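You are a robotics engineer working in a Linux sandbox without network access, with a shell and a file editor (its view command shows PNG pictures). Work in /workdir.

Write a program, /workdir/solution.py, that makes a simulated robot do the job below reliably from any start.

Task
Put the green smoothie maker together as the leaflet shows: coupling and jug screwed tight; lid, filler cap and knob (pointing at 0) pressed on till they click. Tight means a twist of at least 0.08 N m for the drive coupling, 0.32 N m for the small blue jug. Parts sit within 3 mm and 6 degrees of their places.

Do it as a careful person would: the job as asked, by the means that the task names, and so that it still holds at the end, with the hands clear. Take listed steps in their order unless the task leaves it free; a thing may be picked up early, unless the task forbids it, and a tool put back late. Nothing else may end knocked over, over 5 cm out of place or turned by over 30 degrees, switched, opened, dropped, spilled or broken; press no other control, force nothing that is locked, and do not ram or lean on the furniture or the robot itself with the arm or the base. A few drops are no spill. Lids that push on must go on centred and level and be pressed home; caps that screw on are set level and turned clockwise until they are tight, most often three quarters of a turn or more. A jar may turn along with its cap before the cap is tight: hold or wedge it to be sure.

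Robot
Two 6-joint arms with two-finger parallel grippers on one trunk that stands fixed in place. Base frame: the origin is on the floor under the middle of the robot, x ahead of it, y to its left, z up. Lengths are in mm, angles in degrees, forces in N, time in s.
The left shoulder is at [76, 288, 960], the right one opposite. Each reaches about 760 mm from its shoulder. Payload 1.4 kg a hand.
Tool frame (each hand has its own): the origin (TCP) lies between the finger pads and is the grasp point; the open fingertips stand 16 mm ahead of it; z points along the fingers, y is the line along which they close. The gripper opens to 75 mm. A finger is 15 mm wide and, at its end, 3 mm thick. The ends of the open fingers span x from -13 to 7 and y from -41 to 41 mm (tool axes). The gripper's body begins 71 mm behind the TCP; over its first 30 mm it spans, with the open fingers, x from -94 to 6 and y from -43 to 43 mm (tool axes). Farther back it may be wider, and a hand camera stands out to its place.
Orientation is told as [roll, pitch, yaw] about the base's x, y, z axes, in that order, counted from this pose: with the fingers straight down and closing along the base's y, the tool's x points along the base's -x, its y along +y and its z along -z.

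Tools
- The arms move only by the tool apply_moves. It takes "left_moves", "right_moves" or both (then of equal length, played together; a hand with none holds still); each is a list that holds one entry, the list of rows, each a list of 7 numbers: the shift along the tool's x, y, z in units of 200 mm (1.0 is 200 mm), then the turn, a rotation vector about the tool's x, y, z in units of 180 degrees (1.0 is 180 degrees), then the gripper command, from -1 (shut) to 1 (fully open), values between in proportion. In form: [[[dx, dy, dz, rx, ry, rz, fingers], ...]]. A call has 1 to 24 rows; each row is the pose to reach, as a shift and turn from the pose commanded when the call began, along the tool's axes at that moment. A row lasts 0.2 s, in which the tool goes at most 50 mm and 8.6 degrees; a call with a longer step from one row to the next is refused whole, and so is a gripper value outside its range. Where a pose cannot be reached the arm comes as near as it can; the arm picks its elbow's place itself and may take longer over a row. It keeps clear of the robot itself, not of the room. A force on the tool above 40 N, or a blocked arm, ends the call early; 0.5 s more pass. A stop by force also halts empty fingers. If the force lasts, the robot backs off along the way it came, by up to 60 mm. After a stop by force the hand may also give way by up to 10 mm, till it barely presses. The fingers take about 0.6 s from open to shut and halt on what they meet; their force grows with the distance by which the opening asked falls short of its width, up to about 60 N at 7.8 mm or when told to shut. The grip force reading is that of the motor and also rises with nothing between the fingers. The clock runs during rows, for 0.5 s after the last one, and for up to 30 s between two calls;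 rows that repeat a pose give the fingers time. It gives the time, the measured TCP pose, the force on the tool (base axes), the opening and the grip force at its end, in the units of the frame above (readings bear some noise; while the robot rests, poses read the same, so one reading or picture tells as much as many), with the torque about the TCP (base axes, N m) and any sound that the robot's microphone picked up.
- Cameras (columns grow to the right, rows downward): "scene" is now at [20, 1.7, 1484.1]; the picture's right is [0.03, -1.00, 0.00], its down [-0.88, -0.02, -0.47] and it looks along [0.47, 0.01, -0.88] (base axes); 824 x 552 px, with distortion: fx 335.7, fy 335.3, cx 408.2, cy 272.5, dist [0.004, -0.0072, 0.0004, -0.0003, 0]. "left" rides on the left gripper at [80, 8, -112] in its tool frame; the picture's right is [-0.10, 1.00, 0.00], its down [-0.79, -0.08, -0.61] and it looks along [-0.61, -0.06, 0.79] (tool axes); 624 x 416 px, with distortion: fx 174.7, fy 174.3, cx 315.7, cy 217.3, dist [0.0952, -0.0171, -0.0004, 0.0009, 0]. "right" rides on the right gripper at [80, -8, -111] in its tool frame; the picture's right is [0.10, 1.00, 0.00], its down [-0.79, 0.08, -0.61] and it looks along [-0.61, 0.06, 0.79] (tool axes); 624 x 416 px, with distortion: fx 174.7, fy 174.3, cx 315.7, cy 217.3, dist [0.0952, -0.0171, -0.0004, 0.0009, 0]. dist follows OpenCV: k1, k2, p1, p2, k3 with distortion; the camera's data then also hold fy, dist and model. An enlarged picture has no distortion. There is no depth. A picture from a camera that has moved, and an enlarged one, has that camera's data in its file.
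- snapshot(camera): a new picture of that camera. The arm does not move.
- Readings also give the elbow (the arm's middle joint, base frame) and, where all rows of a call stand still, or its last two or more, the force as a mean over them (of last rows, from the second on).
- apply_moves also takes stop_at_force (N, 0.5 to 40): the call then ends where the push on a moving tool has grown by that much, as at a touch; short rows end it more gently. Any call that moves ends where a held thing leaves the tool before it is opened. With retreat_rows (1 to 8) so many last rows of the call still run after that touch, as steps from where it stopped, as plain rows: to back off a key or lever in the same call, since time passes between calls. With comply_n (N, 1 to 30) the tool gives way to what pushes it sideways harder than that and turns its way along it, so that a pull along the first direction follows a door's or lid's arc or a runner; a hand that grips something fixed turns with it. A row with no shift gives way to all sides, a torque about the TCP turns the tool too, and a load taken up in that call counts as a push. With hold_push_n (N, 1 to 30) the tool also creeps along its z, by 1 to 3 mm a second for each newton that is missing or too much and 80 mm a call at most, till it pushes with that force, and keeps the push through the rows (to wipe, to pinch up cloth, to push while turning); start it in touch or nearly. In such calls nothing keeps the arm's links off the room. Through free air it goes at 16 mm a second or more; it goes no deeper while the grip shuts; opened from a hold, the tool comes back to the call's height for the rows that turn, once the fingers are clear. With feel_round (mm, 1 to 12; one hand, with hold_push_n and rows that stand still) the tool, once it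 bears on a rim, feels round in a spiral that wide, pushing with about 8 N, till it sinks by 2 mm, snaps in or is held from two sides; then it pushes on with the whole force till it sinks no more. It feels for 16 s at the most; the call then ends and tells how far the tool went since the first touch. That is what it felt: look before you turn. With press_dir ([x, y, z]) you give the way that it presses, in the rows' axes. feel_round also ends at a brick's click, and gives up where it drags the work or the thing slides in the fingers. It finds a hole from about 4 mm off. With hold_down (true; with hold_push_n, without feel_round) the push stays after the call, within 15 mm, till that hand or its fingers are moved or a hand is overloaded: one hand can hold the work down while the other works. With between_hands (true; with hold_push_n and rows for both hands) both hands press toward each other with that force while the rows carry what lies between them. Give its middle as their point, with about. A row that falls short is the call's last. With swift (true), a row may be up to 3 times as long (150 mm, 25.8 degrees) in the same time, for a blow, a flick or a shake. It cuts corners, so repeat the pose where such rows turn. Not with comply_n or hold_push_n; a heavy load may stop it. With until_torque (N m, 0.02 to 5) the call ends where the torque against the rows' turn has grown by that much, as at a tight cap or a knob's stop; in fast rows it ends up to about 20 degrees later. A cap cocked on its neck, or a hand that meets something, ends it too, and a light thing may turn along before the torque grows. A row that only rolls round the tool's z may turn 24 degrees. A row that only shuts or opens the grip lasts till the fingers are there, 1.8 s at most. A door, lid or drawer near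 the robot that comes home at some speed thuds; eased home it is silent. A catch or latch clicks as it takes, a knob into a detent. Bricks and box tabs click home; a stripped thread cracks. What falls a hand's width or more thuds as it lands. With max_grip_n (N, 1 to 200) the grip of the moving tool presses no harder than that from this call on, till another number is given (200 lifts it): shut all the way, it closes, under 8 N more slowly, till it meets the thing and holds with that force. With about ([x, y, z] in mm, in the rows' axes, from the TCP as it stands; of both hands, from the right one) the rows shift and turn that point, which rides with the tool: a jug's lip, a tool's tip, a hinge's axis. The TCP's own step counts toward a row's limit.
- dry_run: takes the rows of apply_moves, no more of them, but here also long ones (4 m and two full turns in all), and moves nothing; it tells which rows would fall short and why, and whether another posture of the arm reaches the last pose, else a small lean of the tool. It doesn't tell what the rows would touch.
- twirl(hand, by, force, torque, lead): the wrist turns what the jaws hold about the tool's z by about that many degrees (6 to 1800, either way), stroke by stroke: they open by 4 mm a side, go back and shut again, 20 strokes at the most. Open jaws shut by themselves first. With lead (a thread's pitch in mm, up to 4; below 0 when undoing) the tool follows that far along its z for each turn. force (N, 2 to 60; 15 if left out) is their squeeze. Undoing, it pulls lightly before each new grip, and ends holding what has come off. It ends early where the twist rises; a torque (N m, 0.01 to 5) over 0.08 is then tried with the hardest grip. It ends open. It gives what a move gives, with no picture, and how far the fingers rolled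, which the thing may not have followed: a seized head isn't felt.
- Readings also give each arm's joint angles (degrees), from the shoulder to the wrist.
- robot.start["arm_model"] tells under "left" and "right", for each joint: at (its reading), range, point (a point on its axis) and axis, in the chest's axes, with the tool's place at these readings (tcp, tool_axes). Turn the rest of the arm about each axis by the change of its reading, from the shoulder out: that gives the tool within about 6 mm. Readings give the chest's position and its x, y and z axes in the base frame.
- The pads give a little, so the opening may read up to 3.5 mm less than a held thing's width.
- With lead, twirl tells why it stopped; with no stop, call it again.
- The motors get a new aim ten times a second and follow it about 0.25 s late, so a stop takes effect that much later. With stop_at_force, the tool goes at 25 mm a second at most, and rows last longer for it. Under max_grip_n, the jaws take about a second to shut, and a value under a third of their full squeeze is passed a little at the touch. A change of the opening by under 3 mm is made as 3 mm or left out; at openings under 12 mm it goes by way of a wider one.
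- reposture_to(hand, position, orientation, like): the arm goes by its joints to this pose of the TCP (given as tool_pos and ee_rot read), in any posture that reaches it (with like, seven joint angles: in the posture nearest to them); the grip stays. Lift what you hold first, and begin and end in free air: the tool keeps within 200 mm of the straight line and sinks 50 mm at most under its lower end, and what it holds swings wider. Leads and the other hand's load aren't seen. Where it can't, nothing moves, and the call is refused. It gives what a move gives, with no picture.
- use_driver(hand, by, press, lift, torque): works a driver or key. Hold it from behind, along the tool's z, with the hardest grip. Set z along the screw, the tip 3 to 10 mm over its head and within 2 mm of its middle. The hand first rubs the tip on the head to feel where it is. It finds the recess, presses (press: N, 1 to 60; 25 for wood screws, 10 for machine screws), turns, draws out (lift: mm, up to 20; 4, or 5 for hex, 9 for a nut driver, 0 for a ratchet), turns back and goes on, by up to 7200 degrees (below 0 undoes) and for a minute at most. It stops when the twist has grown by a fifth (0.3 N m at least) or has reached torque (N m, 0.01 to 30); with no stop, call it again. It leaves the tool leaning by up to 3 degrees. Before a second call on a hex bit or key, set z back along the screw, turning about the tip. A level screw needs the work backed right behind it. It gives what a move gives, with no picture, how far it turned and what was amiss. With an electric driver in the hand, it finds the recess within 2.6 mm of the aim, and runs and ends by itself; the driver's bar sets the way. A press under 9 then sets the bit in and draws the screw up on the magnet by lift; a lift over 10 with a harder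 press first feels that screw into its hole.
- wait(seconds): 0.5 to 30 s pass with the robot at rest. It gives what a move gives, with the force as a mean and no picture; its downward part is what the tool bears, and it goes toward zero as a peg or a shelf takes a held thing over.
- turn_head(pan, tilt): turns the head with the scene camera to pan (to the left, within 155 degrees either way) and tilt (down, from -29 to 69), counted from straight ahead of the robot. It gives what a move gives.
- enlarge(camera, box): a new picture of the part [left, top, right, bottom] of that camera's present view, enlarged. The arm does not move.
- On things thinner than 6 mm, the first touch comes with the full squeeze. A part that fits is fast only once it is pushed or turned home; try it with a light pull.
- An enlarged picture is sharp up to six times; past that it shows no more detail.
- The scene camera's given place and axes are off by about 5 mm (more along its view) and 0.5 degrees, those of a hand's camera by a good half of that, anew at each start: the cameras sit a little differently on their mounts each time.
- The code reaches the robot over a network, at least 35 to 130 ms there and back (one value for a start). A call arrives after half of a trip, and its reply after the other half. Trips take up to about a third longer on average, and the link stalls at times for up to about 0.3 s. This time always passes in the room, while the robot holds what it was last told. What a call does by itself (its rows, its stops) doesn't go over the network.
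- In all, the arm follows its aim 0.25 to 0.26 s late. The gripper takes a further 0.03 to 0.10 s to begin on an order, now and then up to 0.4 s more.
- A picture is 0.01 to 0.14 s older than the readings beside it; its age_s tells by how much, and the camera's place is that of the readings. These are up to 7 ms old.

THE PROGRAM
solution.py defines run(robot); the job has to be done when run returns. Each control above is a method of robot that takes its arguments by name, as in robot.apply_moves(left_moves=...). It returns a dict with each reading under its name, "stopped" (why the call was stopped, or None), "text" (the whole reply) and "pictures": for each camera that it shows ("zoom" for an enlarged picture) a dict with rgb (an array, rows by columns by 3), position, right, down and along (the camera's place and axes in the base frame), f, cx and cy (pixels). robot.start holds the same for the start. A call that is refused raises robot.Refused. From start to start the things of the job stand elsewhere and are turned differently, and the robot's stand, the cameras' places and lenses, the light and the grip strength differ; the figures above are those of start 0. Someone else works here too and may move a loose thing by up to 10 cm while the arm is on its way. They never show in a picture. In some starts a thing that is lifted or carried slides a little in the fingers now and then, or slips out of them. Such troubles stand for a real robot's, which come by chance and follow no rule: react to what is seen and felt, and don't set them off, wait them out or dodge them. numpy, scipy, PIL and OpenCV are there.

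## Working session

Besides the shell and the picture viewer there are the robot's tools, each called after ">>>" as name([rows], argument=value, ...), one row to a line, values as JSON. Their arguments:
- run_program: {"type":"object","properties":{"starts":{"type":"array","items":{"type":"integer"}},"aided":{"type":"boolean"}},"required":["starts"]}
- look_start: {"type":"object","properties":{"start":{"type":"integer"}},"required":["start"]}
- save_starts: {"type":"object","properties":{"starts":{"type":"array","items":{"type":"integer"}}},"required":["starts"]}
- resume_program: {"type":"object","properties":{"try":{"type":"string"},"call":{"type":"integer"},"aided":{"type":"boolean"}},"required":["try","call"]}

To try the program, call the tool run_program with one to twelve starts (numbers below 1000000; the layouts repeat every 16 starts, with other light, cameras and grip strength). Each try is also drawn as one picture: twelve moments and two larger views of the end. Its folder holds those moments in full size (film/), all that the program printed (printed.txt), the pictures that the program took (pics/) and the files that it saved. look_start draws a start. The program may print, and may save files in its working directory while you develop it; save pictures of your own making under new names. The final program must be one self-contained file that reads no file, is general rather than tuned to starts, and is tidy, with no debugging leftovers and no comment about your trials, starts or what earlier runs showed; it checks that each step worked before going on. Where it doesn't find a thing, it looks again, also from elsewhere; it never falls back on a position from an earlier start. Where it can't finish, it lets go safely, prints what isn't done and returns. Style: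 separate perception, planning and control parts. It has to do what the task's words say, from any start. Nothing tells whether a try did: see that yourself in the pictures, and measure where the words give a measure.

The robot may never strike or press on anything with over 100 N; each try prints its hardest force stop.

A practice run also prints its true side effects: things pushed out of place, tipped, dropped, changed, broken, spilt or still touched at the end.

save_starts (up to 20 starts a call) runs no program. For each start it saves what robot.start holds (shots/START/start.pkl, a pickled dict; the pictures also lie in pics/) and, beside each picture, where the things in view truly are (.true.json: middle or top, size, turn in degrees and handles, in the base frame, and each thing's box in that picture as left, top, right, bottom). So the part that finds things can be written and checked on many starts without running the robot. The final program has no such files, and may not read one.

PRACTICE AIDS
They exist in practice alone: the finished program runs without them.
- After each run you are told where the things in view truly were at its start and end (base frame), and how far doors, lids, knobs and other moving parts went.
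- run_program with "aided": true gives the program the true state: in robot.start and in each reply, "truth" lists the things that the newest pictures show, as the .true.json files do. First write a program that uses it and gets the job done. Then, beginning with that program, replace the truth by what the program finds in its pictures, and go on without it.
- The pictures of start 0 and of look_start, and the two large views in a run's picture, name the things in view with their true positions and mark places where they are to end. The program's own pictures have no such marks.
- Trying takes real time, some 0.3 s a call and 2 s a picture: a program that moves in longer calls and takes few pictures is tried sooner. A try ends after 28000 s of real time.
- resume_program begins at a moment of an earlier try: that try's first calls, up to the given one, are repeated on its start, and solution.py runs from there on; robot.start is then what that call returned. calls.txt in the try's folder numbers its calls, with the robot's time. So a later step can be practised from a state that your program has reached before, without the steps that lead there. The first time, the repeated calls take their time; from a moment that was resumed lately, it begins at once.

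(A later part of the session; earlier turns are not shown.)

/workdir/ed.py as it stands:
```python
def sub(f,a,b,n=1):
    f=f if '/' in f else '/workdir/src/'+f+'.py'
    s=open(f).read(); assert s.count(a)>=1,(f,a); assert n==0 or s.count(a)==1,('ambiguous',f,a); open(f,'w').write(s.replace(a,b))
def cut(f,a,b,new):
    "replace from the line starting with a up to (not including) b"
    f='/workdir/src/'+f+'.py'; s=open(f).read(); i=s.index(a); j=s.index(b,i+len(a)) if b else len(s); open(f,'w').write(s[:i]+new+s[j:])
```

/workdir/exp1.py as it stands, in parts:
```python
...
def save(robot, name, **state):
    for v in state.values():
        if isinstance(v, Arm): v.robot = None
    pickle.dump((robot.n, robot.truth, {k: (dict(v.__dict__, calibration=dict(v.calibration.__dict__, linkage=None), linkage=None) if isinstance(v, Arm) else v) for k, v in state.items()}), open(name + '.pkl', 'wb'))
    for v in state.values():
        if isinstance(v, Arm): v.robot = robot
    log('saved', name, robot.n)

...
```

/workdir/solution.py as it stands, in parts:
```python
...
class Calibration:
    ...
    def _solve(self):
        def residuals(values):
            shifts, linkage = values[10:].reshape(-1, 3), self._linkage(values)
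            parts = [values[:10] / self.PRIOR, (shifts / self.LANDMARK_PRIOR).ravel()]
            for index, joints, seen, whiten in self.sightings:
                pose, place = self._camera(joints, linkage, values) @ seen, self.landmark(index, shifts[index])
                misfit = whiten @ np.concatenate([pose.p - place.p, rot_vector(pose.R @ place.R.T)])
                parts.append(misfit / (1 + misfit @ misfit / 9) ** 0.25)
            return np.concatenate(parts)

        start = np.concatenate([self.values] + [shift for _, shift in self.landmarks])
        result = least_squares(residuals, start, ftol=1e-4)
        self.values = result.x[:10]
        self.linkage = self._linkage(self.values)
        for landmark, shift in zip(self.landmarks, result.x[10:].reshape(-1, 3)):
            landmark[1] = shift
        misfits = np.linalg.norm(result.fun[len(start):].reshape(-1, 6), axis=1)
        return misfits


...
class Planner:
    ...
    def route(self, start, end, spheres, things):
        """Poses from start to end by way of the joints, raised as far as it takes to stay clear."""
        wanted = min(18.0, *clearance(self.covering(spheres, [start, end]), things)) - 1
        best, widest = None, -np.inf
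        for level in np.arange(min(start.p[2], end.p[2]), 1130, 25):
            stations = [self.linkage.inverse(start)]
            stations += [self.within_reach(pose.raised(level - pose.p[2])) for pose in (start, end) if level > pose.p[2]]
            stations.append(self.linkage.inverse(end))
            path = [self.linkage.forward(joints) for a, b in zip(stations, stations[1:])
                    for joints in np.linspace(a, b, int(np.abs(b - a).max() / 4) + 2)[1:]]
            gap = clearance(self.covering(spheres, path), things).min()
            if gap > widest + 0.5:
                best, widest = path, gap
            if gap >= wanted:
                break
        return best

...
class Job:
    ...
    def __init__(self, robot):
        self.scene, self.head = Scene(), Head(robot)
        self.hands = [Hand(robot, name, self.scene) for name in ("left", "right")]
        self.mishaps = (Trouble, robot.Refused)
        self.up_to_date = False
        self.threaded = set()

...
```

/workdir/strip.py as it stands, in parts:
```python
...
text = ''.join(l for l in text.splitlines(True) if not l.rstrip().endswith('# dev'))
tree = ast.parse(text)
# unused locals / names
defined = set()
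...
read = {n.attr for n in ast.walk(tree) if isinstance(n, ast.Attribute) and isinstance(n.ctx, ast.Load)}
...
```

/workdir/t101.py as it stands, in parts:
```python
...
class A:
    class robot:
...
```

```bash
cd /workdir && python3 - <<'E'
from ed import *
sub('g_plan', """        best, widest = None, -np.inf
        for level in np.arange(min(start.p[2], end.p[2]), 1130, 25):""", """        best, widest = None, -np.inf
        for level in np.arange(min(start.p[2], end.p[2], 1125), 1130, 25):""")
sub('j_job', """        self.mishaps = (Trouble, robot.Refused)
""", """        self.mishaps = (Trouble, robot.Refused, ValueError)  # the last is what a degenerate fit or plan ends in
""")
sub('d_calib', """        misfits = np.linalg.norm(result.fun[len(start):].reshape(-1, 6), axis=1)
""", """        misfits = np.linalg.norm(result.fun[len(start):].reshape(-1, 6), axis=1)
""")
s=open('strip.py').read()
s=s.replace("tree = ast.parse(text)\n", """text = re.sub(r'\\n{4,}', '\\n\\n\\n', text)
text = re.sub(r'\\n+(# ={20,}\\n# [^=])', r'\\n\\n\\n\\1', text)
text = text.replace('''        misfits = np.linalg.norm(result.fun[len(start):].reshape(-1, 6), axis=1)
        return misfits
''', '''        return np.linalg.norm(result.fun[len(start):].reshape(-1, 6), axis=1)
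''')
tree = ast.parse(text)
""")
open('strip.py','w').write(s)
E
python3 strip.py && python3 -c "import solution" && diff final_v16.py solution.py; cp solution.py final_v17.py; rm -rf src_v17; cp -r src src_v17
```

```text
attributes never read set()
constants never used []
lines 2394 longest 148
122d121
< 
191a191
> 
425a426
> 
652d652
< 
772,773c772
<         misfits = np.linalg.norm(result.fun[len(start):].reshape(-1, 6), axis=1)
<         return misfits
---
>         return np.linalg.norm(result.fun[len(start):].reshape(-1, 6), axis=1)
1265c1264
<         for level in np.arange(min(start.p[2], end.p[2]), 1130, 25):
---
>         for level in np.arange(min(start.p[2], end.p[2], 1125), 1130, 25):
2195c2194
<         self.mishaps = (Trouble, robot.Refused)
---
>         self.mishaps = (Trouble, robot.Refused, ValueError)  # the last is what a degenerate fit or plan ends in
```

>>> run_program(starts=[364,365,366,367,368,369,370,371,372,373,374,375])

```text
start 364: the program ran to its end; ended at 830 s after 709 calls; force stops 0; side effects: none; picture: runs/066_start364/film.png
truly, at the start (base frame, mm): green motor base middle [524.0, 15.0, 792.0], turned -92.0 degrees; jug foot middle [542.0, 353.0, 760.0], turned -120.0 degrees; sealing ring middle [525.0, 216.0, 754.0], turned -83.0 degrees; speed knob middle [421.0, 276.0, 753.0], turned 172.0 degrees; drive coupling middle [431.0, 204.0, 750.0], turned -83.0 degrees; small blue jug middle [561.0, -284.0, 819.0], turned 98.0 degrees; small black lid middle [453.0, -163.0, 759.0], turned -82.0 degrees; yellow filler cap middle [451.0, -328.0, 758.0], turned -82.0 degrees; baking tray middle [478.0, 270.0, 746.0], turned -83.0 degrees; baking tray middle [509.0, -234.0, 746.0], turned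 -82.0 degrees
truly, at the end (base frame, mm): green motor base middle [429.0, 2.0, 792.0], turned -95.0 degrees; jug foot middle [465.0, 0.0, 848.0], turned -94.0 degrees; sealing ring middle [464.0, -1.0, 854.0], turned -108.0 degrees; speed knob middle [371.0, 7.0, 783.0], turned -93.0 degrees; drive coupling middle [465.0, 0.0, 838.0], turned -97.0 degrees; small blue jug middle [466.0, 21.0, 931.0], turned -94.0 degrees; small black lid middle [465.0, 0.0, 1011.0], turned -57.0 degrees; yellow filler cap middle [465.0, 0.0, 1032.0], turned -42.0 degrees; baking tray middle [478.0, 270.0, 746.0], turned -83.0 degrees; baking tray middle [509.0, -234.0, 746.0], turned -82.0 degrees
The smoothie maker is put together.

start 365: the program ran to its end; ended at 845 s after 776 calls; force stops 0; side effects: none; picture: runs/066_start365/film.png
truly, at the start (base frame, mm): green motor base middle [584.0, 47.0, 792.0], turned -86.0 degrees; jug foot middle [568.0, 349.0, 760.0], turned -73.0 degrees; sealing ring middle [562.0, 229.0, 754.0], turned -93.0 degrees; speed knob middle [432.0, 347.0, 753.0], turned 133.0 degrees; drive coupling middle [467.0, 234.0, 750.0], turned -93.0 degrees; small blue jug middle [609.0, -277.0, 819.0], turned 86.0 degrees; small black lid middle [528.0, -137.0, 759.0], turned -94.0 degrees; yellow filler cap middle [493.0, -298.0, 758.0], turned -94.0 degrees; baking tray middle [525.0, 291.0, 746.0], turned -93.0 degrees; baking tray middle [568.0, -217.0, 746.0], turned -94.0 degrees
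truly, at the end (base frame, mm): green motor base middle [472.0, 3.0, 792.0], turned -90.0 degrees; jug foot middle [508.0, 3.0, 848.0], turned -90.0 degrees; sealing ring middle [509.0, 3.0, 854.0], turned -120.0 degrees; speed knob middle [414.0, 2.0, 783.0], turned -88.0 degrees; drive coupling middle [508.0, 3.0, 838.0], turned -102.0 degrees; small blue jug middle [509.0, 24.0, 931.0], turned -91.0 degrees; small black lid middle [508.0, 3.0, 1011.0], turned -77.0 degrees; yellow filler cap middle [508.0, 3.0, 1032.0], turned -59.0 degrees; baking tray middle [525.0, 291.0, 746.0], turned -93.0 degrees
ring: the ring does not sit right
The smoothie maker is put together.

start 366: the program ran to its end; ended at 905 s after 753 calls; force stops 0; side effects: none; picture: runs/066_start366/film.png
truly, at the start (base frame, mm): green motor base middle [514.0, 22.0, 792.0], turned -86.0 degrees; jug foot middle [422.0, 321.0, 760.0], turned 85.0 degrees; sealing ring middle [513.0, 228.0, 754.0], turned -86.0 degrees; speed knob middle [637.0, 252.0, 749.0], turned 167.0 degrees; drive coupling middle [418.0, 222.0, 750.0], turned -86.0 degrees; small blue jug middle [553.0, -298.0, 819.0], turned 105.0 degrees; small black lid middle [431.0, -191.0, 759.0], turned -75.0 degrees; yellow filler cap middle [449.0, -355.0, 758.0], turned -75.0 degrees; baking tray middle [469.0, 286.0, 746.0], turned -86.0 degrees; baking tray middle [495.0, -255.0, 746.0], turned -75.0 degrees
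truly, at the end (base frame, mm): green motor base middle [429.0, -4.0, 792.0], turned -92.0 degrees; jug foot middle [465.0, -7.0, 848.0], turned 88.0 degrees; sealing ring middle [466.0, -7.0, 854.0], turned -114.0 degrees; speed knob middle [371.0, -2.0, 783.0], turned -92.0 degrees; drive coupling middle [465.0, -6.0, 838.0], turned -101.0 degrees; small blue jug middle [466.0, 14.0, 931.0], turned -92.0 degrees; small black lid middle [465.0, -7.0, 1011.0], turned -48.0 degrees; yellow filler cap middle [465.0, -7.0, 1032.0], turned -30.0 degrees; baking tray middle [469.0, 286.0, 746.0], turned -86.0 degrees; baking tray middle [495.0, -255.0, 746.0], turned -75.0 degrees
knob: the base is not where it was
The smoothie maker is put together.

start 367: the program ran to its end; ended at 883 s after 761 calls; force stops 0; side effects: none; picture: runs/066_start367/film.png
truly, at the start (base frame, mm): green motor base middle [418.0, -31.0, 792.0], turned -59.0 degrees; jug foot middle [290.0, 300.0, 760.0], turned 148.0 degrees; sealing ring middle [352.0, 182.0, 754.0], turned -45.0 degrees; speed knob middle [231.0, 175.0, 753.0], turned -96.0 degrees; drive coupling middle [285.0, 115.0, 750.0], turned -45.0 degrees; small blue jug middle [765.0, -201.0, 819.0], turned 116.0 degrees; small black lid middle [625.0, -121.0, 759.0], turned -64.0 degrees; yellow filler cap middle [675.0, -278.0, 758.0], turned -64.0 degrees; baking tray middle [281.0, 197.0, 746.0], turned -45.0 degrees; leaflet middle [525.0, 404.0, 873.0], turned -45.0 degrees
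truly, at the end (base frame, mm): green motor base middle [417.0, -31.0, 792.0], turned -60.0 degrees; jug foot middle [448.0, -12.0, 848.0], turned 119.0 degrees; sealing ring middle [449.0, -13.0, 854.0], turned -113.0 degrees; speed knob middle [366.0, -59.0, 783.0], turned -59.0 degrees; drive coupling middle [448.0, -13.0, 838.0], turned -37.0 degrees; small blue jug middle [437.0, 6.0, 931.0], turned -59.0 degrees; small black lid middle [448.0, -12.0, 1011.0], turned -41.0 degrees; yellow filler cap middle [448.0, -12.0, 1032.0], turned -29.0 degrees; leaflet middle [525.0, 404.0, 873.0], turned -45.0 degrees; baking tray middle [281.0, 197.0, 746.0], turned -45.0 degrees
The smoothie maker is put together.

start 368: the program ran to its end; ended at 848 s after 747 calls; force stops 0; side effects: none; picture: runs/066_start368/film.png
truly, at the start (base frame, mm): green motor base middle [425.0, -21.0, 792.0], turned -56.0 degrees; jug foot middle [306.0, 281.0, 760.0], turned 83.0 degrees; sealing ring middle [352.0, 182.0, 754.0], turned -45.0 degrees; speed knob middle [183.0, 162.0, 753.0], turned -115.0 degrees; drive coupling middle [285.0, 115.0, 750.0], turned -45.0 degrees; small blue jug middle [730.0, -208.0, 819.0], turned 144.0 degrees; small black lid middle [569.0, -201.0, 759.0], turned -36.0 degrees; yellow filler cap middle [685.0, -318.0, 758.0], turned -36.0 degrees; baking tray middle [282.0, 197.0, 746.0], turned -45.0 degrees; leaflet middle [632.0, 345.0, 873.0], turned -34.0 degrees
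truly, at the end (base frame, mm): green motor base middle [423.0, -20.0, 792.0], turned -58.0 degrees; jug foot middle [453.0, -1.0, 848.0], turned 122.0 degrees; sealing ring middle [453.0, -1.0, 854.0], turned -120.0 degrees; speed knob middle [374.0, -52.0, 783.0], turned -56.0 degrees; drive coupling middle [453.0, -1.0, 838.0], turned -22.0 degrees; small blue jug middle [442.0, 17.0, 931.0], turned -57.0 degrees; small black lid middle [453.0, -1.0, 1011.0], turned -12.0 degrees; yellow filler cap middle [453.0, -1.0, 1032.0], turned -2.0 degrees; baking tray middle [282.0, 196.0, 746.0], turned -45.0 degrees; leaflet middle [632.0, 345.0, 873.0], turned -34.0 degrees
foot: the foot is not where it was
The smoothie maker is put together.

start 369: the program ran to its end; ended at 755 s after 662 calls; force stops 0; side effects: none; picture: runs/066_start369/film.png
truly, at the start (base frame, mm): green motor base middle [609.0, -7.0, 792.0], turned -86.0 degrees; jug foot middle [592.0, 282.0, 760.0], turned 75.0 degrees; sealing ring middle [575.0, 179.0, 754.0], turned -87.0 degrees; speed knob middle [454.0, 260.0, 753.0], turned -32.0 degrees; drive coupling middle [480.0, 173.0, 750.0], turned -87.0 degrees; small blue jug middle [614.0, -336.0, 819.0], turned 96.0 degrees; small black lid middle [510.0, -213.0, 759.0], turned -84.0 degrees; yellow filler cap middle [503.0, -378.0, 758.0], turned -84.0 degrees; baking tray middle [563.0, -285.0, 746.0], turned -84.0 degrees; baking tray middle [531.0, 236.0, 746.0], turned -87.0 degrees
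truly, at the end (base frame, mm): green motor base middle [482.0, -5.0, 792.0], turned -88.0 degrees; jug foot middle [518.0, -4.0, 848.0], turned 92.0 degrees; sealing ring middle [519.0, -5.0, 854.0], turned -110.0 degrees; speed knob middle [424.0, -7.0, 783.0], turned -88.0 degrees; drive coupling middle [518.0, -4.0, 838.0], turned -100.0 degrees; small blue jug middle [518.0, 17.0, 931.0], turned -89.0 degrees; small black lid middle [518.0, -4.0, 1011.0], turned -59.0 degrees; yellow filler cap middle [518.0, -4.0, 1032.0], turned -39.0 degrees; baking tray middle [531.0, 236.0, 746.0], turned -87.0 degrees; baking tray middle [563.0, -285.0, 746.0], turned -84.0 degrees
The smoothie maker is put together.

start 370: the program ran to its end; ended at 911 s after 751 calls; force stops 0; side effects: none; picture: runs/066_start370/film.png
truly, at the start (base frame, mm): green motor base middle [458.0, 6.0, 792.0], turned 139.0 degrees; jug foot middle [295.0, 265.0, 760.0], turned 131.0 degrees; sealing ring middle [351.0, 162.0, 754.0], turned -42.0 degrees; speed knob middle [210.0, 117.0, 753.0], turned -124.0 degrees; drive coupling middle [287.0, 92.0, 750.0], turned -42.0 degrees; small blue jug middle [703.0, -198.0, 819.0], turned 136.0 degrees; small black lid middle [544.0, -168.0, 759.0], turned -44.0 degrees; yellow filler cap middle [643.0, -300.0, 758.0], turned -44.0 degrees; baking tray middle [280.0, 173.0, 746.0], turned -42.0 degrees; leaflet middle [554.0, 343.0, 873.0], turned -60.0 degrees
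truly, at the end (base frame, mm): green motor base middle [458.0, 6.0, 792.0], turned 139.0 degrees; jug foot middle [435.0, -20.0, 848.0], turned 139.0 degrees; sealing ring middle [434.0, -19.0, 854.0], turned -119.0 degrees; speed knob middle [496.0, 51.0, 783.0], turned 141.0 degrees; drive coupling middle [435.0, -20.0, 838.0], turned -22.0 degrees; small blue jug middle [451.0, -34.0, 931.0], turned 138.0 degrees; small black lid middle [435.0, -20.0, 1011.0], turned -25.0 degrees; yellow filler cap middle [435.0, -20.0, 1032.0], turned -9.0 degrees; baking tray middle [281.0, 173.0, 746.0], turned -42.0 degrees; leaflet middle [554.0, 343.0, 873.0], turned -60.0 degrees
jug: the base is not where it was
The smoothie maker is put together.

start 371: the program ran to its end; ended at 831 s after 747 calls; force stops 0; side effects: none; picture: runs/066_start371/film.png
truly, at the start (base frame, mm): green motor base middle [411.0, -28.0, 792.0], turned 132.0 degrees; jug foot middle [279.0, 299.0, 760.0], turned 128.0 degrees; sealing ring middle [355.0, 177.0, 754.0], turned -43.0 degrees; speed knob middle [220.0, 129.0, 753.0], turned -93.0 degrees; drive coupling middle [290.0, 108.0, 750.0], turned -43.0 degrees; small blue jug middle [730.0, -171.0, 819.0], turned 140.0 degrees; small black lid middle [569.0, -155.0, 759.0], turned -40.0 degrees; yellow filler cap middle [679.0, -278.0, 758.0], turned -40.0 degrees; baking tray middle [284.0, 190.0, 746.0], turned -43.0 degrees; leaflet middle [562.0, 325.0, 873.0], turned -47.0 degrees
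truly, at the end (base frame, mm): green motor base middle [411.0, -28.0, 792.0], turned 132.0 degrees; jug foot middle [384.0, -51.0, 848.0], turned 131.0 degrees; sealing ring middle [384.0, -50.0, 854.0], turned -120.0 degrees; speed knob middle [455.0, 11.0, 783.0], turned 131.0 degrees; drive coupling middle [384.0, -51.0, 838.0], turned -33.0 degrees; small blue jug middle [398.0, -67.0, 931.0], turned 130.0 degrees; small black lid middle [384.0, -51.0, 1011.0], turned -19.0 degrees; yellow filler cap middle [384.0, -51.0, 1032.0], turned -5.0 degrees; baking tray middle [284.0, 190.0, 746.0], turned -43.0 degrees; leaflet middle [562.0, 325.0, 873.0], turned -47.0 degrees
The smoothie maker is put together.

start 372: the program ran to its end; ended at 840 s after 775 calls; force stops 0; side effects: none; picture: runs/066_start372/film.png
truly, at the start (base frame, mm): green motor base middle [499.0, -116.0, 792.0], turned -96.0 degrees; jug foot middle [518.0, 157.0, 760.0], turned 171.0 degrees; sealing ring middle [546.0, 71.0, 754.0], turned -88.0 degrees; speed knob middle [444.0, 247.0, 753.0], turned -107.0 degrees; drive coupling middle [451.0, 67.0, 750.0], turned -88.0 degrees; small blue jug middle [601.0, -466.0, 819.0], turned 95.0 degrees; small black lid middle [499.0, -340.0, 759.0], turned -85.0 degrees; yellow filler cap middle [489.0, -505.0, 758.0], turned -85.0 degrees; baking tray middle [504.0, 129.0, 746.0], turned -88.0 degrees
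truly, at the end (base frame, mm): green motor base middle [469.0, -169.0, 792.0], turned -94.0 degrees; jug foot middle [505.0, -172.0, 848.0], turned 86.0 degrees; sealing ring middle [506.0, -171.0, 854.0], turned -137.0 degrees; speed knob middle [411.0, -165.0, 783.0], turned -92.0 degrees; small blue jug middle [507.0, -150.0, 931.0], turned -95.0 degrees; small black lid middle [505.0, -172.0, 1011.0], turned -65.0 degrees; yellow filler cap middle [505.0, -172.0, 1032.0], turned -45.0 degrees; baking tray middle [551.0, -414.0, 746.0], turned -85.0 degrees
knob: the base is not where it was
ring: the ring is not where it was
ring: the seat of the ring is out of reach
The smoothie maker is put together.

start 373: the program ran to its end; ended at 870 s after 773 calls; force stops 0; side effects: none; picture: runs/066_start373/film.png
truly, at the start (base frame, mm): green motor base middle [481.0, -99.0, 792.0], turned -88.0 degrees; jug foot middle [617.0, 226.0, 760.0], turned 60.0 degrees; sealing ring middle [578.0, 80.0, 754.0], turned -90.0 degrees; speed knob middle [512.0, 155.0, 753.0], turned 109.0 degrees; drive coupling middle [483.0, 80.0, 750.0], turned -90.0 degrees; small blue jug middle [564.0, -461.0, 819.0], turned 92.0 degrees; small black lid middle [470.0, -330.0, 759.0], turned -88.0 degrees; yellow filler cap middle [450.0, -494.0, 758.0], turned -88.0 degrees; baking tray middle [517.0, -406.0, 746.0], turned -88.0 degrees
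truly, at the end (base frame, mm): green motor base middle [480.0, -97.0, 792.0], turned -91.0 degrees; jug foot middle [516.0, -97.0, 848.0], turned 89.0 degrees; sealing ring middle [515.0, -97.0, 854.0], turned -122.0 degrees; speed knob middle [421.0, -96.0, 783.0], turned -91.0 degrees; drive coupling middle [515.0, -98.0, 838.0], turned -107.0 degrees; small blue jug middle [516.0, -76.0, 931.0], turned -91.0 degrees; small black lid middle [516.0, -97.0, 1011.0], turned -58.0 degrees; yellow filler cap middle [516.0, -97.0, 1032.0], turned -38.0 degrees; baking tray middle [517.0, -406.0, 746.0], turned -88.0 degrees
The smoothie maker is put together.

start 374: the program ran to its end; ended at 845 s after 726 calls; force stops 0; side effects: none; picture: runs/066_start374/film.png
truly, at the start (base frame, mm): green motor base middle [512.0, -16.0, 792.0], turned -74.0 degrees; jug foot middle [569.0, 348.0, 760.0], turned 132.0 degrees; sealing ring middle [528.0, 180.0, 754.0], turned -90.0 degrees; speed knob middle [423.0, 336.0, 753.0], turned 1.0 degrees; drive coupling middle [433.0, 180.0, 750.0], turned -90.0 degrees; small blue jug middle [498.0, -355.0, 819.0], turned 90.0 degrees; small black lid middle [408.0, -221.0, 759.0], turned -90.0 degrees; yellow filler cap middle [383.0, -384.0, 758.0], turned -90.0 degrees; baking tray middle [488.0, 240.0, 746.0], turned -90.0 degrees; baking tray middle [453.0, -299.0, 746.0], turned -90.0 degrees
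truly, at the end (base frame, mm): green motor base middle [420.0, -1.0, 792.0], turned -79.0 degrees; jug foot middle [455.0, 7.0, 848.0], turned 100.0 degrees; sealing ring middle [456.0, 7.0, 854.0], turned -91.0 degrees; speed knob middle [363.0, -12.0, 783.0], turned -80.0 degrees; drive coupling middle [455.0, 6.0, 838.0], turned -106.0 degrees; small blue jug middle [451.0, 28.0, 931.0], turned -80.0 degrees; small black lid middle [455.0, 7.0, 1011.0], turned -65.0 degrees; yellow filler cap middle [455.0, 7.0, 1032.0], turned -35.0 degrees; baking tray middle [453.0, -299.0, 746.0], turned -90.0 degrees; baking tray middle [488.0, 240.0, 746.0], turned -90.0 degrees
knob: the base is not where it was
The smoothie maker is put together.

start 375: the program ran to its end; ended at 918 s after 867 calls; force stops 0; side effects: none; picture: runs/066_start375/film.png
truly, at the start (base frame, mm): green motor base middle [528.0, -18.0, 792.0], turned -97.0 degrees; jug foot middle [542.0, 311.0, 760.0], turned 28.0 degrees; sealing ring middle [574.0, 174.0, 754.0], turned -88.0 degrees; speed knob middle [438.0, 225.0, 753.0], turned 137.0 degrees; drive coupling middle [479.0, 171.0, 750.0], turned -88.0 degrees; small blue jug middle [570.0, -326.0, 819.0], turned 91.0 degrees; small black lid middle [477.0, -194.0, 759.0], turned -89.0 degrees; yellow filler cap middle [455.0, -357.0, 758.0], turned -89.0 degrees; baking tray middle [524.0, -271.0, 746.0], turned -89.0 degrees; baking tray middle [533.0, 232.0, 746.0], turned -88.0 degrees
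truly, at the end (base frame, mm): green motor base middle [481.0, -2.0, 792.0], turned -92.0 degrees; jug foot middle [517.0, -4.0, 848.0], turned -92.0 degrees; sealing ring middle [517.0, -4.0, 854.0], turned -114.0 degrees; speed knob middle [422.0, 1.0, 783.0], turned -91.0 degrees; drive coupling middle [516.0, -3.0, 838.0], turned -90.0 degrees; small blue jug middle [518.0, 18.0, 931.0], turned -93.0 degrees; small black lid middle [517.0, -4.0, 1011.0], turned -69.0 degrees; yellow filler cap middle [517.0, -4.0, 1032.0], turned -49.0 degrees; baking tray middle [524.0, -271.0, 746.0], turned -89.0 degrees; baking tray middle [533.0, 232.0, 746.0], turned -88.0 degrees
knob: the base is not where it was
The smoothie maker is put together.
```

```bash
cd /workdir && cat > ends.py <<'E'
import sys, glob
from PIL import Image, ImageDraw
runs = sorted(glob.glob('runs/%s_start*' % sys.argv[1]))
sheet = Image.new('RGB', (4 * 420, 3 * 330))
for i, d in enumerate(runs):
    im = Image.open(sorted(glob.glob(d + '/film/*.png'))[-1]).convert('RGB')
    w, h = im.size
    im = im.crop((int(w * .27), int(h * .14), int(w * .73), int(h * .68))).resize((420, 330), Image.LANCZOS)
    ImageDraw.Draw(im).text((4, 4), d[-3:], fill='yellow')
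    sheet.paste(im, (i % 4 * 420, i // 4 * 330))
sheet.save('/tmp/ends.png')
E
python3 ends.py 066
```

```text
(no output)
```

View /tmp/ends.png

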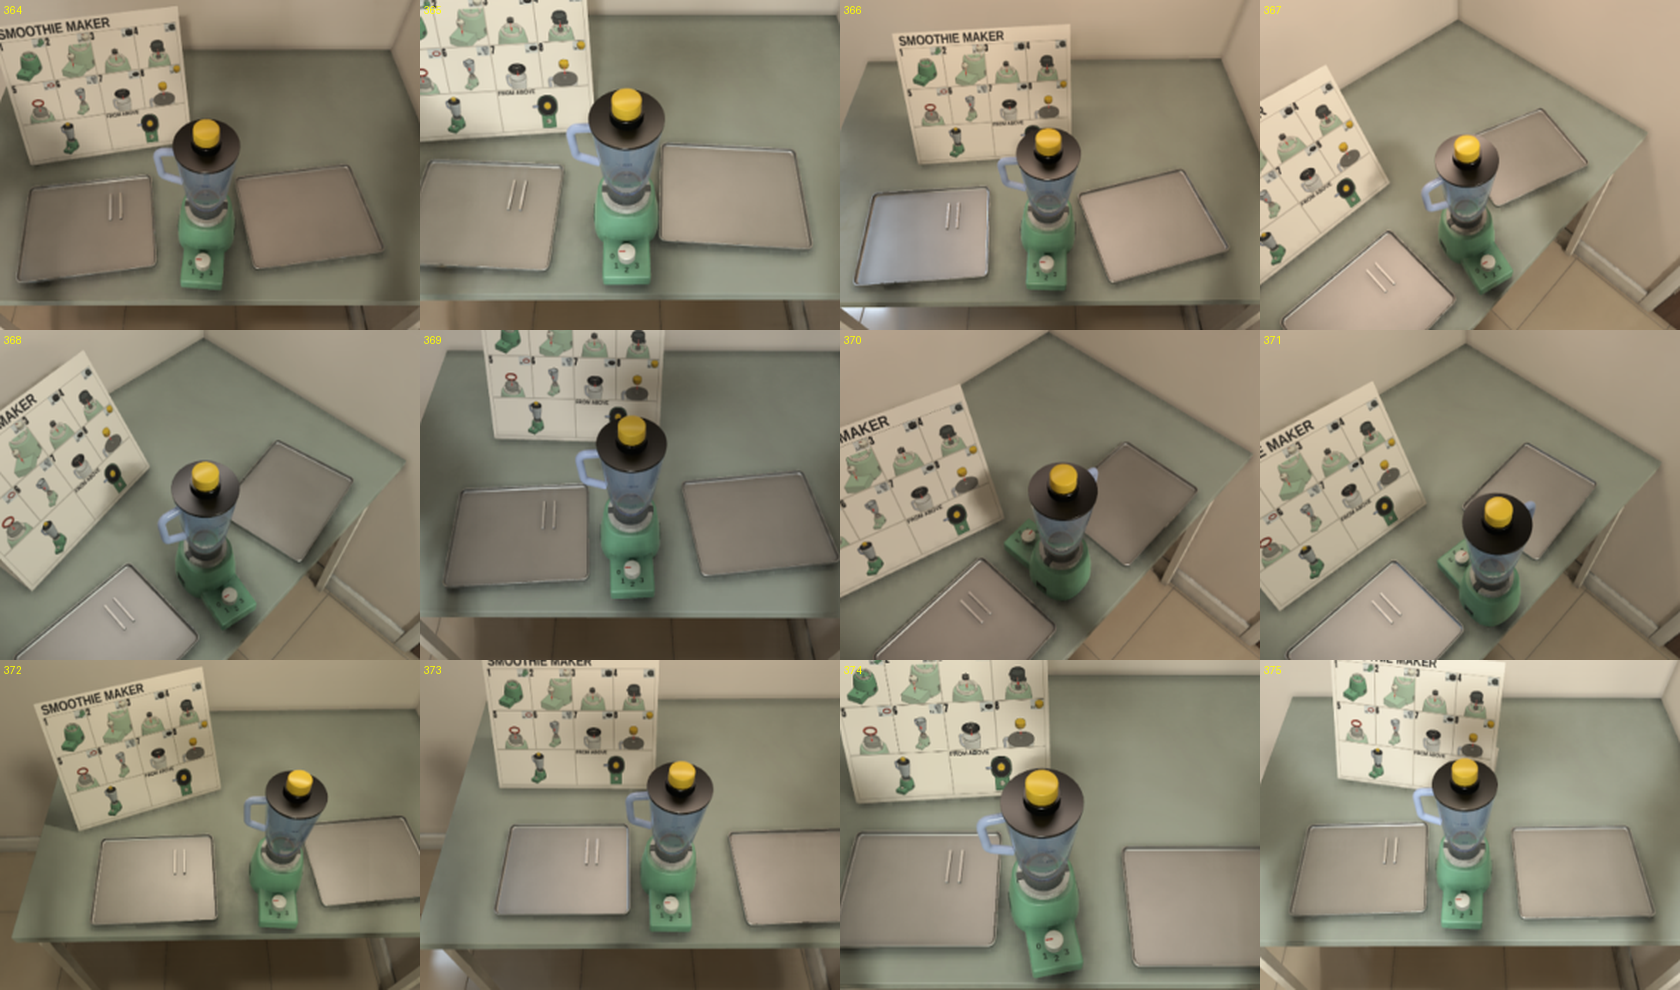

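>>> run_program(starts=[376,377,378,379,380,381,382,383,384,385,386,387])

```text
start 376: the program ran to its end; ended at 848 s after 724 calls; force stops 0; side effects: none; picture: runs/067_start376/film.png
truly, at the start (base frame, mm): green motor base middle [542.0, 43.0, 792.0], turned -83.0 degrees; jug foot middle [578.0, 350.0, 760.0], turned -70.0 degrees; sealing ring middle [578.0, 230.0, 754.0], turned -90.0 degrees; speed knob middle [489.0, 318.0, 753.0], turned 73.0 degrees; drive coupling middle [483.0, 230.0, 750.0], turned -90.0 degrees; small blue jug middle [612.0, -314.0, 819.0], turned 82.0 degrees; small black lid middle [542.0, -168.0, 759.0], turned -98.0 degrees; yellow filler cap middle [494.0, -326.0, 758.0], turned -98.0 degrees; baking tray middle [575.0, -252.0, 746.0], turned -98.0 degrees
truly, at the end (base frame, mm): green motor base middle [472.0, -9.0, 792.0], turned -87.0 degrees; jug foot middle [509.0, -8.0, 848.0], turned -87.0 degrees; sealing ring middle [509.0, -7.0, 854.0], turned -123.0 degrees; speed knob middle [414.0, -12.0, 783.0], turned -87.0 degrees; small blue jug middle [508.0, 14.0, 931.0], turned -88.0 degrees; small black lid middle [509.0, -8.0, 1011.0], turned -83.0 degrees; yellow filler cap middle [509.0, -8.0, 1032.0], turned -63.0 degrees; baking tray middle [538.0, 290.0, 746.0], turned -90.0 degrees
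The smoothie maker is put together.

start 377: the program ran to its end; ended at 802 s after 698 calls; force stops 0; side effects: none; picture: runs/067_start377/film.png
truly, at the start (base frame, mm): green motor base middle [582.0, -69.0, 792.0], turned 95.0 degrees; jug foot middle [598.0, 254.0, 760.0], turned -40.0 degrees; sealing ring middle [552.0, 120.0, 754.0], turned -96.0 degrees; speed knob middle [455.0, 320.0, 753.0], turned -125.0 degrees; drive coupling middle [457.0, 130.0, 750.0], turned -96.0 degrees; small blue jug middle [617.0, -389.0, 819.0], turned 104.0 degrees; small black lid middle [497.0, -280.0, 759.0], turned -76.0 degrees; yellow filler cap middle [512.0, -444.0, 758.0], turned -76.0 degrees; baking tray middle [559.0, -345.0, 746.0], turned -76.0 degrees; baking tray middle [518.0, 184.0, 746.0], turned -96.0 degrees
truly, at the end (base frame, mm): green motor base middle [451.0, -57.0, 792.0], turned 122.0 degrees; jug foot middle [421.0, -75.0, 848.0], turned -59.0 degrees; sealing ring middle [421.0, -74.0, 854.0], turned -123.0 degrees; speed knob middle [501.0, -26.0, 783.0], turned 122.0 degrees; drive coupling middle [421.0, -76.0, 838.0], turned -117.0 degrees; small blue jug middle [432.0, -93.0, 931.0], turned 118.0 degrees; small black lid middle [421.0, -75.0, 1011.0], turned -49.0 degrees; yellow filler cap middle [421.0, -75.0, 1032.0], turned -31.0 degrees; baking tray middle [559.0, -345.0, 746.0], turned -76.0 degrees
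The smoothie maker is put together.

start 378: the program ran to its end; ended at 807 s after 657 calls; force stops 0; side effects: none; picture: runs/067_start378/film.png
truly, at the start (base frame, mm): green motor base middle [505.0, -4.0, 792.0], turned -85.0 degrees; jug foot middle [559.0, 310.0, 760.0], turned -172.0 degrees; sealing ring middle [528.0, 180.0, 754.0], turned -90.0 degrees; speed knob middle [421.0, 314.0, 753.0], turned -131.0 degrees; drive coupling middle [433.0, 180.0, 750.0], turned -90.0 degrees; small blue jug middle [568.0, -336.0, 819.0], turned 93.0 degrees; small black lid middle [472.0, -205.0, 759.0], turned -87.0 degrees; yellow filler cap middle [454.0, -369.0, 758.0], turned -87.0 degrees; baking tray middle [488.0, 240.0, 746.0], turned -90.0 degrees; baking tray middle [520.0, -281.0, 746.0], turned -87.0 degrees
truly, at the end (base frame, mm): green motor base middle [432.0, -2.0, 792.0], turned -87.0 degrees; jug foot middle [468.0, 1.0, 848.0], turned 92.0 degrees; sealing ring middle [467.0, 1.0, 854.0], turned -111.0 degrees; speed knob middle [373.0, -4.0, 783.0], turned -87.0 degrees; drive coupling middle [467.0, 0.0, 838.0], turned -95.0 degrees; small blue jug middle [466.0, 22.0, 931.0], turned -85.0 degrees; small black lid middle [468.0, 1.0, 1011.0], turned -68.0 degrees; yellow filler cap middle [468.0, 1.0, 1033.0], turned -42.0 degrees; baking tray middle [488.0, 240.0, 746.0], turned -90.0 degrees; baking tray middle [520.0, -281.0, 746.0], turned -87.0 degrees
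The smoothie maker is put together.

start 379: the program ran to its end; ended at 856 s after 773 calls; force stops 0; side effects: none; picture: runs/067_start379/film.png
truly, at the start (base frame, mm): green motor base middle [492.0, -121.0, 792.0], turned -82.0 degrees; jug foot middle [568.0, 185.0, 760.0], turned 5.0 degrees; sealing ring middle [560.0, 82.0, 754.0], turned -88.0 degrees; speed knob middle [431.0, 264.0, 753.0], turned 93.0 degrees; drive coupling middle [465.0, 79.0, 750.0], turned -88.0 degrees; small blue jug middle [552.0, -441.0, 819.0], turned 83.0 degrees; small black lid middle [478.0, -297.0, 759.0], turned -97.0 degrees; yellow filler cap middle [434.0, -456.0, 758.0], turned -97.0 degrees; baking tray middle [514.0, -380.0, 746.0], turned -97.0 degrees; baking tray middle [518.0, 141.0, 746.0], turned -88.0 degrees
truly, at the end (base frame, mm): green motor base middle [476.0, -66.0, 792.0], turned -87.0 degrees; jug foot middle [512.0, -65.0, 848.0], turned -87.0 degrees; sealing ring middle [513.0, -64.0, 854.0], turned -107.0 degrees; speed knob middle [418.0, -70.0, 783.0], turned -86.0 degrees; drive coupling middle [512.0, -65.0, 838.0], turned -111.0 degrees; small blue jug middle [511.0, -44.0, 931.0], turned -87.0 degrees; small black lid middle [512.0, -65.0, 1011.0], turned -67.0 degrees; yellow filler cap middle [512.0, -65.0, 1032.0], turned -42.0 degrees; baking tray middle [514.0, -380.0, 746.0], turned -97.0 degrees
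The smoothie maker is put together.

start 380: the program ran to its end; ended at 796 s after 678 calls; force stops 0; side effects: none; picture: runs/067_start380/film.png
truly, at the start (base frame, mm): green motor base middle [524.0, 15.0, 792.0], turned -92.0 degrees; jug foot middle [542.0, 353.0, 760.0], turned -120.0 degrees; sealing ring middle [525.0, 216.0, 754.0], turned -83.0 degrees; speed knob middle [421.0, 276.0, 753.0], turned 172.0 degrees; drive coupling middle [431.0, 204.0, 750.0], turned -83.0 degrees; small blue jug middle [561.0, -284.0, 819.0], turned 98.0 degrees; small black lid middle [453.0, -163.0, 759.0], turned -82.0 degrees; yellow filler cap middle [451.0, -328.0, 758.0], turned -82.0 degrees; baking tray middle [478.0, 270.0, 746.0], turned -83.0 degrees; baking tray middle [509.0, -234.0, 746.0], turned -82.0 degrees
truly, at the end (base frame, mm): green motor base middle [435.0, 5.0, 792.0], turned -96.0 degrees; jug foot middle [470.0, 3.0, 848.0], turned -96.0 degrees; sealing ring middle [470.0, 3.0, 854.0], turned -126.0 degrees; speed knob middle [376.0, 11.0, 783.0], turned -95.0 degrees; small blue jug middle [473.0, 24.0, 931.0], turned -96.0 degrees; small black lid middle [470.0, 3.0, 1011.0], turned -58.0 degrees; yellow filler cap middle [470.0, 3.0, 1032.0], turned -42.0 degrees; baking tray middle [478.0, 270.0, 746.0], turned -83.0 degrees; baking tray middle [509.0, -234.0, 746.0], turned -82.0 degrees
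knob: the base is not where it was
The smoothie maker is put together.

start 381: the program ran to its end; ended at 959 s after 813 calls; force stops 0; side effects: none; picture: runs/067_start381/film.png
truly, at the start (base frame, mm): green motor base middle [584.0, 47.0, 792.0], turned -86.0 degrees; jug foot middle [568.0, 349.0, 760.0], turned -73.0 degrees; sealing ring middle [562.0, 229.0, 754.0], turned -93.0 degrees; speed knob middle [432.0, 347.0, 753.0], turned 133.0 degrees; drive coupling middle [467.0, 234.0, 750.0], turned -93.0 degrees; small blue jug middle [609.0, -277.0, 819.0], turned 86.0 degrees; small black lid middle [528.0, -137.0, 759.0], turned -94.0 degrees; yellow filler cap middle [493.0, -298.0, 758.0], turned -94.0 degrees; baking tray middle [525.0, 291.0, 746.0], turned -93.0 degrees; baking tray middle [568.0, -217.0, 746.0], turned -94.0 degrees
truly, at the end (base frame, mm): green motor base middle [487.0, 4.0, 792.0], turned -94.0 degrees; jug foot middle [522.0, 1.0, 848.0], turned -94.0 degrees; sealing ring middle [522.0, 0.0, 854.0], turned -107.0 degrees; speed knob middle [428.0, 8.0, 783.0], turned -95.0 degrees; drive coupling middle [522.0, 1.0, 838.0], turned -108.0 degrees; small blue jug middle [524.0, 22.0, 931.0], turned -95.0 degrees; small black lid middle [522.0, 1.0, 1011.0], turned -83.0 degrees; yellow filler cap middle [522.0, 1.0, 1032.0], turned -59.0 degrees; baking tray middle [525.0, 291.0, 746.0], turned -93.0 degrees
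The smoothie maker is put together.

start 382: the program ran to its end; ended at 766 s after 676 calls; force stops 0; side effects: none; picture: runs/067_start382/film.png
truly, at the start (base frame, mm): green motor base middle [514.0, 22.0, 792.0], turned -86.0 degrees; jug foot middle [422.0, 321.0, 760.0], turned 85.0 degrees; sealing ring middle [513.0, 228.0, 754.0], turned -86.0 degrees; speed knob middle [637.0, 252.0, 749.0], turned 167.0 degrees; drive coupling middle [418.0, 222.0, 750.0], turned -86.0 degrees; small blue jug middle [553.0, -298.0, 819.0], turned 105.0 degrees; small black lid middle [431.0, -191.0, 759.0], turned -75.0 degrees; yellow filler cap middle [449.0, -355.0, 758.0], turned -75.0 degrees; baking tray middle [469.0, 286.0, 746.0], turned -86.0 degrees; baking tray middle [495.0, -255.0, 746.0], turned -75.0 degrees
truly, at the end (base frame, mm): green motor base middle [423.0, -5.0, 792.0], turned -94.0 degrees; jug foot middle [459.0, -7.0, 848.0], turned 86.0 degrees; sealing ring middle [459.0, -7.0, 854.0], turned -120.0 degrees; speed knob middle [365.0, -1.0, 783.0], turned -95.0 degrees; small blue jug middle [460.0, 14.0, 931.0], turned -95.0 degrees; small black lid middle [459.0, -7.0, 1011.0], turned -47.0 degrees; yellow filler cap middle [459.0, -7.0, 1032.0], turned -30.0 degrees; baking tray middle [469.0, 285.0, 746.0], turned -86.0 degrees; baking tray middle [495.0, -255.0, 746.0], turned -75.0 degrees
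The smoothie maker is put together.

start 383: the program ran to its end; ended at 950 s after 828 calls; force stops 0; side effects: none; picture: runs/067_start383/film.png
truly, at the start (base frame, mm): green motor base middle [418.0, -31.0, 792.0], turned -59.0 degrees; jug foot middle [290.0, 300.0, 760.0], turned 148.0 degrees; sealing ring middle [352.0, 182.0, 754.0], turned -45.0 degrees; speed knob middle [231.0, 175.0, 753.0], turned -96.0 degrees; drive coupling middle [285.0, 115.0, 750.0], turned -45.0 degrees; small blue jug middle [765.0, -201.0, 819.0], turned 116.0 degrees; small black lid middle [625.0, -121.0, 759.0], turned -64.0 degrees; baking tray middle [281.0, 197.0, 746.0], turned -45.0 degrees; leaflet middle [525.0, 404.0, 873.0], turned -45.0 degrees
truly, at the end (base frame, mm): green motor base middle [415.0, 6.0, 792.0], turned -57.0 degrees; jug foot middle [444.0, 26.0, 848.0], turned 122.0 degrees; sealing ring middle [444.0, 26.0, 854.0], turned -111.0 degrees; speed knob middle [366.0, -26.0, 783.0], turned -56.0 degrees; drive coupling middle [444.0, 25.0, 838.0], turned -21.0 degrees; small blue jug middle [433.0, 44.0, 931.0], turned -57.0 degrees; small black lid middle [444.0, 26.0, 1011.0], turned -38.0 degrees; yellow filler cap middle [444.0, 26.0, 1032.0], turned -23.0 degrees; leaflet middle [525.0, 404.0, 873.0], turned -45.0 degrees; baking tray middle [282.0, 197.0, 746.0], turned -45.0 degrees
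knob: the base is not where it was
jug: stopped in row 1 (right hand): the held thing left the tool
The smoothie maker is put together.

start 384: the program ran to its end; ended at 962 s after 818 calls; force stops 0; side effects: none; picture: runs/067_start384/film.png
truly, at the start (base frame, mm): green motor base middle [425.0, -21.0, 792.0], turned -56.0 degrees; jug foot middle [306.0, 281.0, 760.0], turned 83.0 degrees; sealing ring middle [352.0, 182.0, 754.0], turned -45.0 degrees; speed knob middle [183.0, 162.0, 753.0], turned -115.0 degrees; drive coupling middle [285.0, 115.0, 750.0], turned -45.0 degrees; small blue jug middle [730.0, -208.0, 819.0], turned 144.0 degrees; small black lid middle [569.0, -201.0, 759.0], turned -36.0 degrees; yellow filler cap middle [685.0, -318.0, 758.0], turned -36.0 degrees; baking tray middle [282.0, 197.0, 746.0], turned -45.0 degrees; leaflet middle [632.0, 345.0, 873.0], turned -34.0 degrees
truly, at the end (base frame, mm): green motor base middle [429.0, -18.0, 792.0], turned -67.0 degrees; jug foot middle [463.0, -5.0, 848.0], turned 112.0 degrees; sealing ring middle [463.0, -5.0, 854.0], turned -141.0 degrees; speed knob middle [375.0, -41.0, 783.0], turned -67.0 degrees; drive coupling middle [462.0, -5.0, 838.0], turned -57.0 degrees; small blue jug middle [454.0, 15.0, 931.0], turned -67.0 degrees; small black lid middle [463.0, -5.0, 1011.0], turned -12.0 degrees; yellow filler cap middle [463.0, -5.0, 1032.0], turned -6.0 degrees; baking tray middle [282.0, 196.0, 746.0], turned -45.0 degrees
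truly, parts that move: white pizza box lid turns from 90 (shut) to 0 (open) degrees: 0 at the start, 0 to 0 on the way, 0 at the end
ring: the seat of the ring is out of reach
jug: stopped in row 7 (right hand): the held thing left the tool
The smoothie maker is put together.

start 385: the program ran to its end; ended at 938 s after 748 calls; force stops 0; side effects: none; picture: runs/067_start385/film.png
truly, at the start (base frame, mm): green motor base middle [609.0, -7.0, 792.0], turned -86.0 degrees; jug foot middle [592.0, 282.0, 760.0], turned 75.0 degrees; sealing ring middle [575.0, 179.0, 754.0], turned -87.0 degrees; speed knob middle [454.0, 260.0, 753.0], turned -32.0 degrees; drive coupling middle [480.0, 173.0, 750.0], turned -87.0 degrees; small blue jug middle [614.0, -336.0, 819.0], turned 96.0 degrees; small black lid middle [510.0, -213.0, 759.0], turned -84.0 degrees; yellow filler cap middle [503.0, -378.0, 758.0], turned -84.0 degrees; baking tray middle [563.0, -285.0, 746.0], turned -84.0 degrees
truly, at the end (base frame, mm): green motor base middle [466.0, -5.0, 792.0], turned -92.0 degrees; jug foot middle [501.0, -5.0, 848.0], turned 88.0 degrees; sealing ring middle [501.0, -5.0, 854.0], turned -113.0 degrees; speed knob middle [407.0, -3.0, 783.0], turned -92.0 degrees; drive coupling middle [501.0, -6.0, 838.0], turned -91.0 degrees; small blue jug middle [516.0, 322.0, 819.0], turned -105.0 degrees; small black lid middle [510.0, -210.0, 759.0], turned -83.0 degrees; yellow filler cap middle [479.0, -412.0, 758.0], turned -96.0 degrees; baking tray middle [532.0, 236.0, 746.0], turned -87.0 degrees; baking tray middle [563.0, -285.0, 746.0], turned -84.0 degrees
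truly, parts that move: white pizza box right lid wing turns from 90 (shut) to 0 (open) degrees: 0 at the start, 0 to 0 on the way, 0 at the end; white pizza box right back ear turns from 90 (shut) to 0 (open) degrees: 0 at the start, 0 to 0 on the way, 0 at the end
foot: the foot is not where it was
jug: stopped in row 16 (right hand): the held thing left the tool
jug: the jug is not where it was
jug: the jug and its seat are not both within reach
jug: the jug and its seat are not both within reach
jug: the jug and its seat are not both within reach
jug: stopped in row 6 (right hand): the held thing left the tool
jug: the base is not where it was
jug: the base is not where it was
Not done: jug, lid, cap

start 386: the program ran to its end; ended at 992 s after 940 calls; force stops 0; side effects: none; picture: runs/067_start386/film.png
truly, at the start (base frame, mm): green motor base middle [458.0, 6.0, 792.0], turned 139.0 degrees; jug foot middle [295.0, 265.0, 760.0], turned 131.0 degrees; sealing ring middle [351.0, 162.0, 754.0], turned -42.0 degrees; speed knob middle [210.0, 117.0, 753.0], turned -124.0 degrees; drive coupling middle [287.0, 92.0, 750.0], turned -42.0 degrees; small blue jug middle [703.0, -198.0, 819.0], turned 136.0 degrees; small black lid middle [544.0, -168.0, 759.0], turned -44.0 degrees; yellow filler cap middle [643.0, -300.0, 758.0], turned -44.0 degrees; baking tray middle [280.0, 173.0, 746.0], turned -42.0 degrees; leaflet middle [554.0, 343.0, 873.0], turned -60.0 degrees
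truly, at the end (base frame, mm): green motor base middle [458.0, 6.0, 792.0], turned 138.0 degrees; jug foot middle [435.0, -19.0, 848.0], turned 138.0 degrees; sealing ring middle [435.0, -19.0, 854.0], turned -119.0 degrees; speed knob middle [498.0, 49.0, 783.0], turned 138.0 degrees; drive coupling middle [434.0, -20.0, 838.0], turned -34.0 degrees; small blue jug middle [450.0, -34.0, 931.0], turned 137.0 degrees; small black lid middle [435.0, -19.0, 1011.0], turned -24.0 degrees; yellow filler cap middle [435.0, -19.0, 1032.0], turned -9.0 degrees; baking tray middle [284.0, 172.0, 746.0], turned -42.0 degrees; leaflet middle [554.0, 343.0, 873.0], turned -60.0 degrees
knob: the knob does not go in
The smoothie maker is put together.

start 387: the program ran to its end; ended at 857 s after 739 calls; force stops 0; side effects: none; picture: runs/067_start387/film.png
truly, at the start (base frame, mm): green motor base middle [411.0, -28.0, 792.0], turned 132.0 degrees; jug foot middle [279.0, 299.0, 760.0], turned 128.0 degrees; sealing ring middle [355.0, 177.0, 754.0], turned -43.0 degrees; speed knob middle [220.0, 129.0, 753.0], turned -93.0 degrees; drive coupling middle [290.0, 108.0, 750.0], turned -43.0 degrees; small blue jug middle [730.0, -171.0, 819.0], turned 140.0 degrees; small black lid middle [569.0, -155.0, 759.0], turned -40.0 degrees; yellow filler cap middle [679.0, -278.0, 758.0], turned -40.0 degrees; baking tray middle [284.0, 190.0, 746.0], turned -43.0 degrees; leaflet middle [562.0, 325.0, 873.0], turned -47.0 degrees
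truly, at the end (base frame, mm): green motor base middle [411.0, -28.0, 792.0], turned 131.0 degrees; jug foot middle [384.0, -50.0, 848.0], turned 131.0 degrees; sealing ring middle [383.0, -50.0, 854.0], turned -124.0 degrees; speed knob middle [455.0, 10.0, 783.0], turned 133.0 degrees; drive coupling middle [384.0, -51.0, 838.0], turned -44.0 degrees; small blue jug middle [398.0, -66.0, 931.0], turned 131.0 degrees; small black lid middle [384.0, -50.0, 1011.0], turned -15.0 degrees; yellow filler cap middle [384.0, -50.0, 1032.0], turned -4.0 degrees; baking tray middle [284.0, 189.0, 746.0], turned -43.0 degrees; leaflet middle [562.0, 325.0, 873.0], turned -47.0 degrees
The smoothie maker is put together.
```

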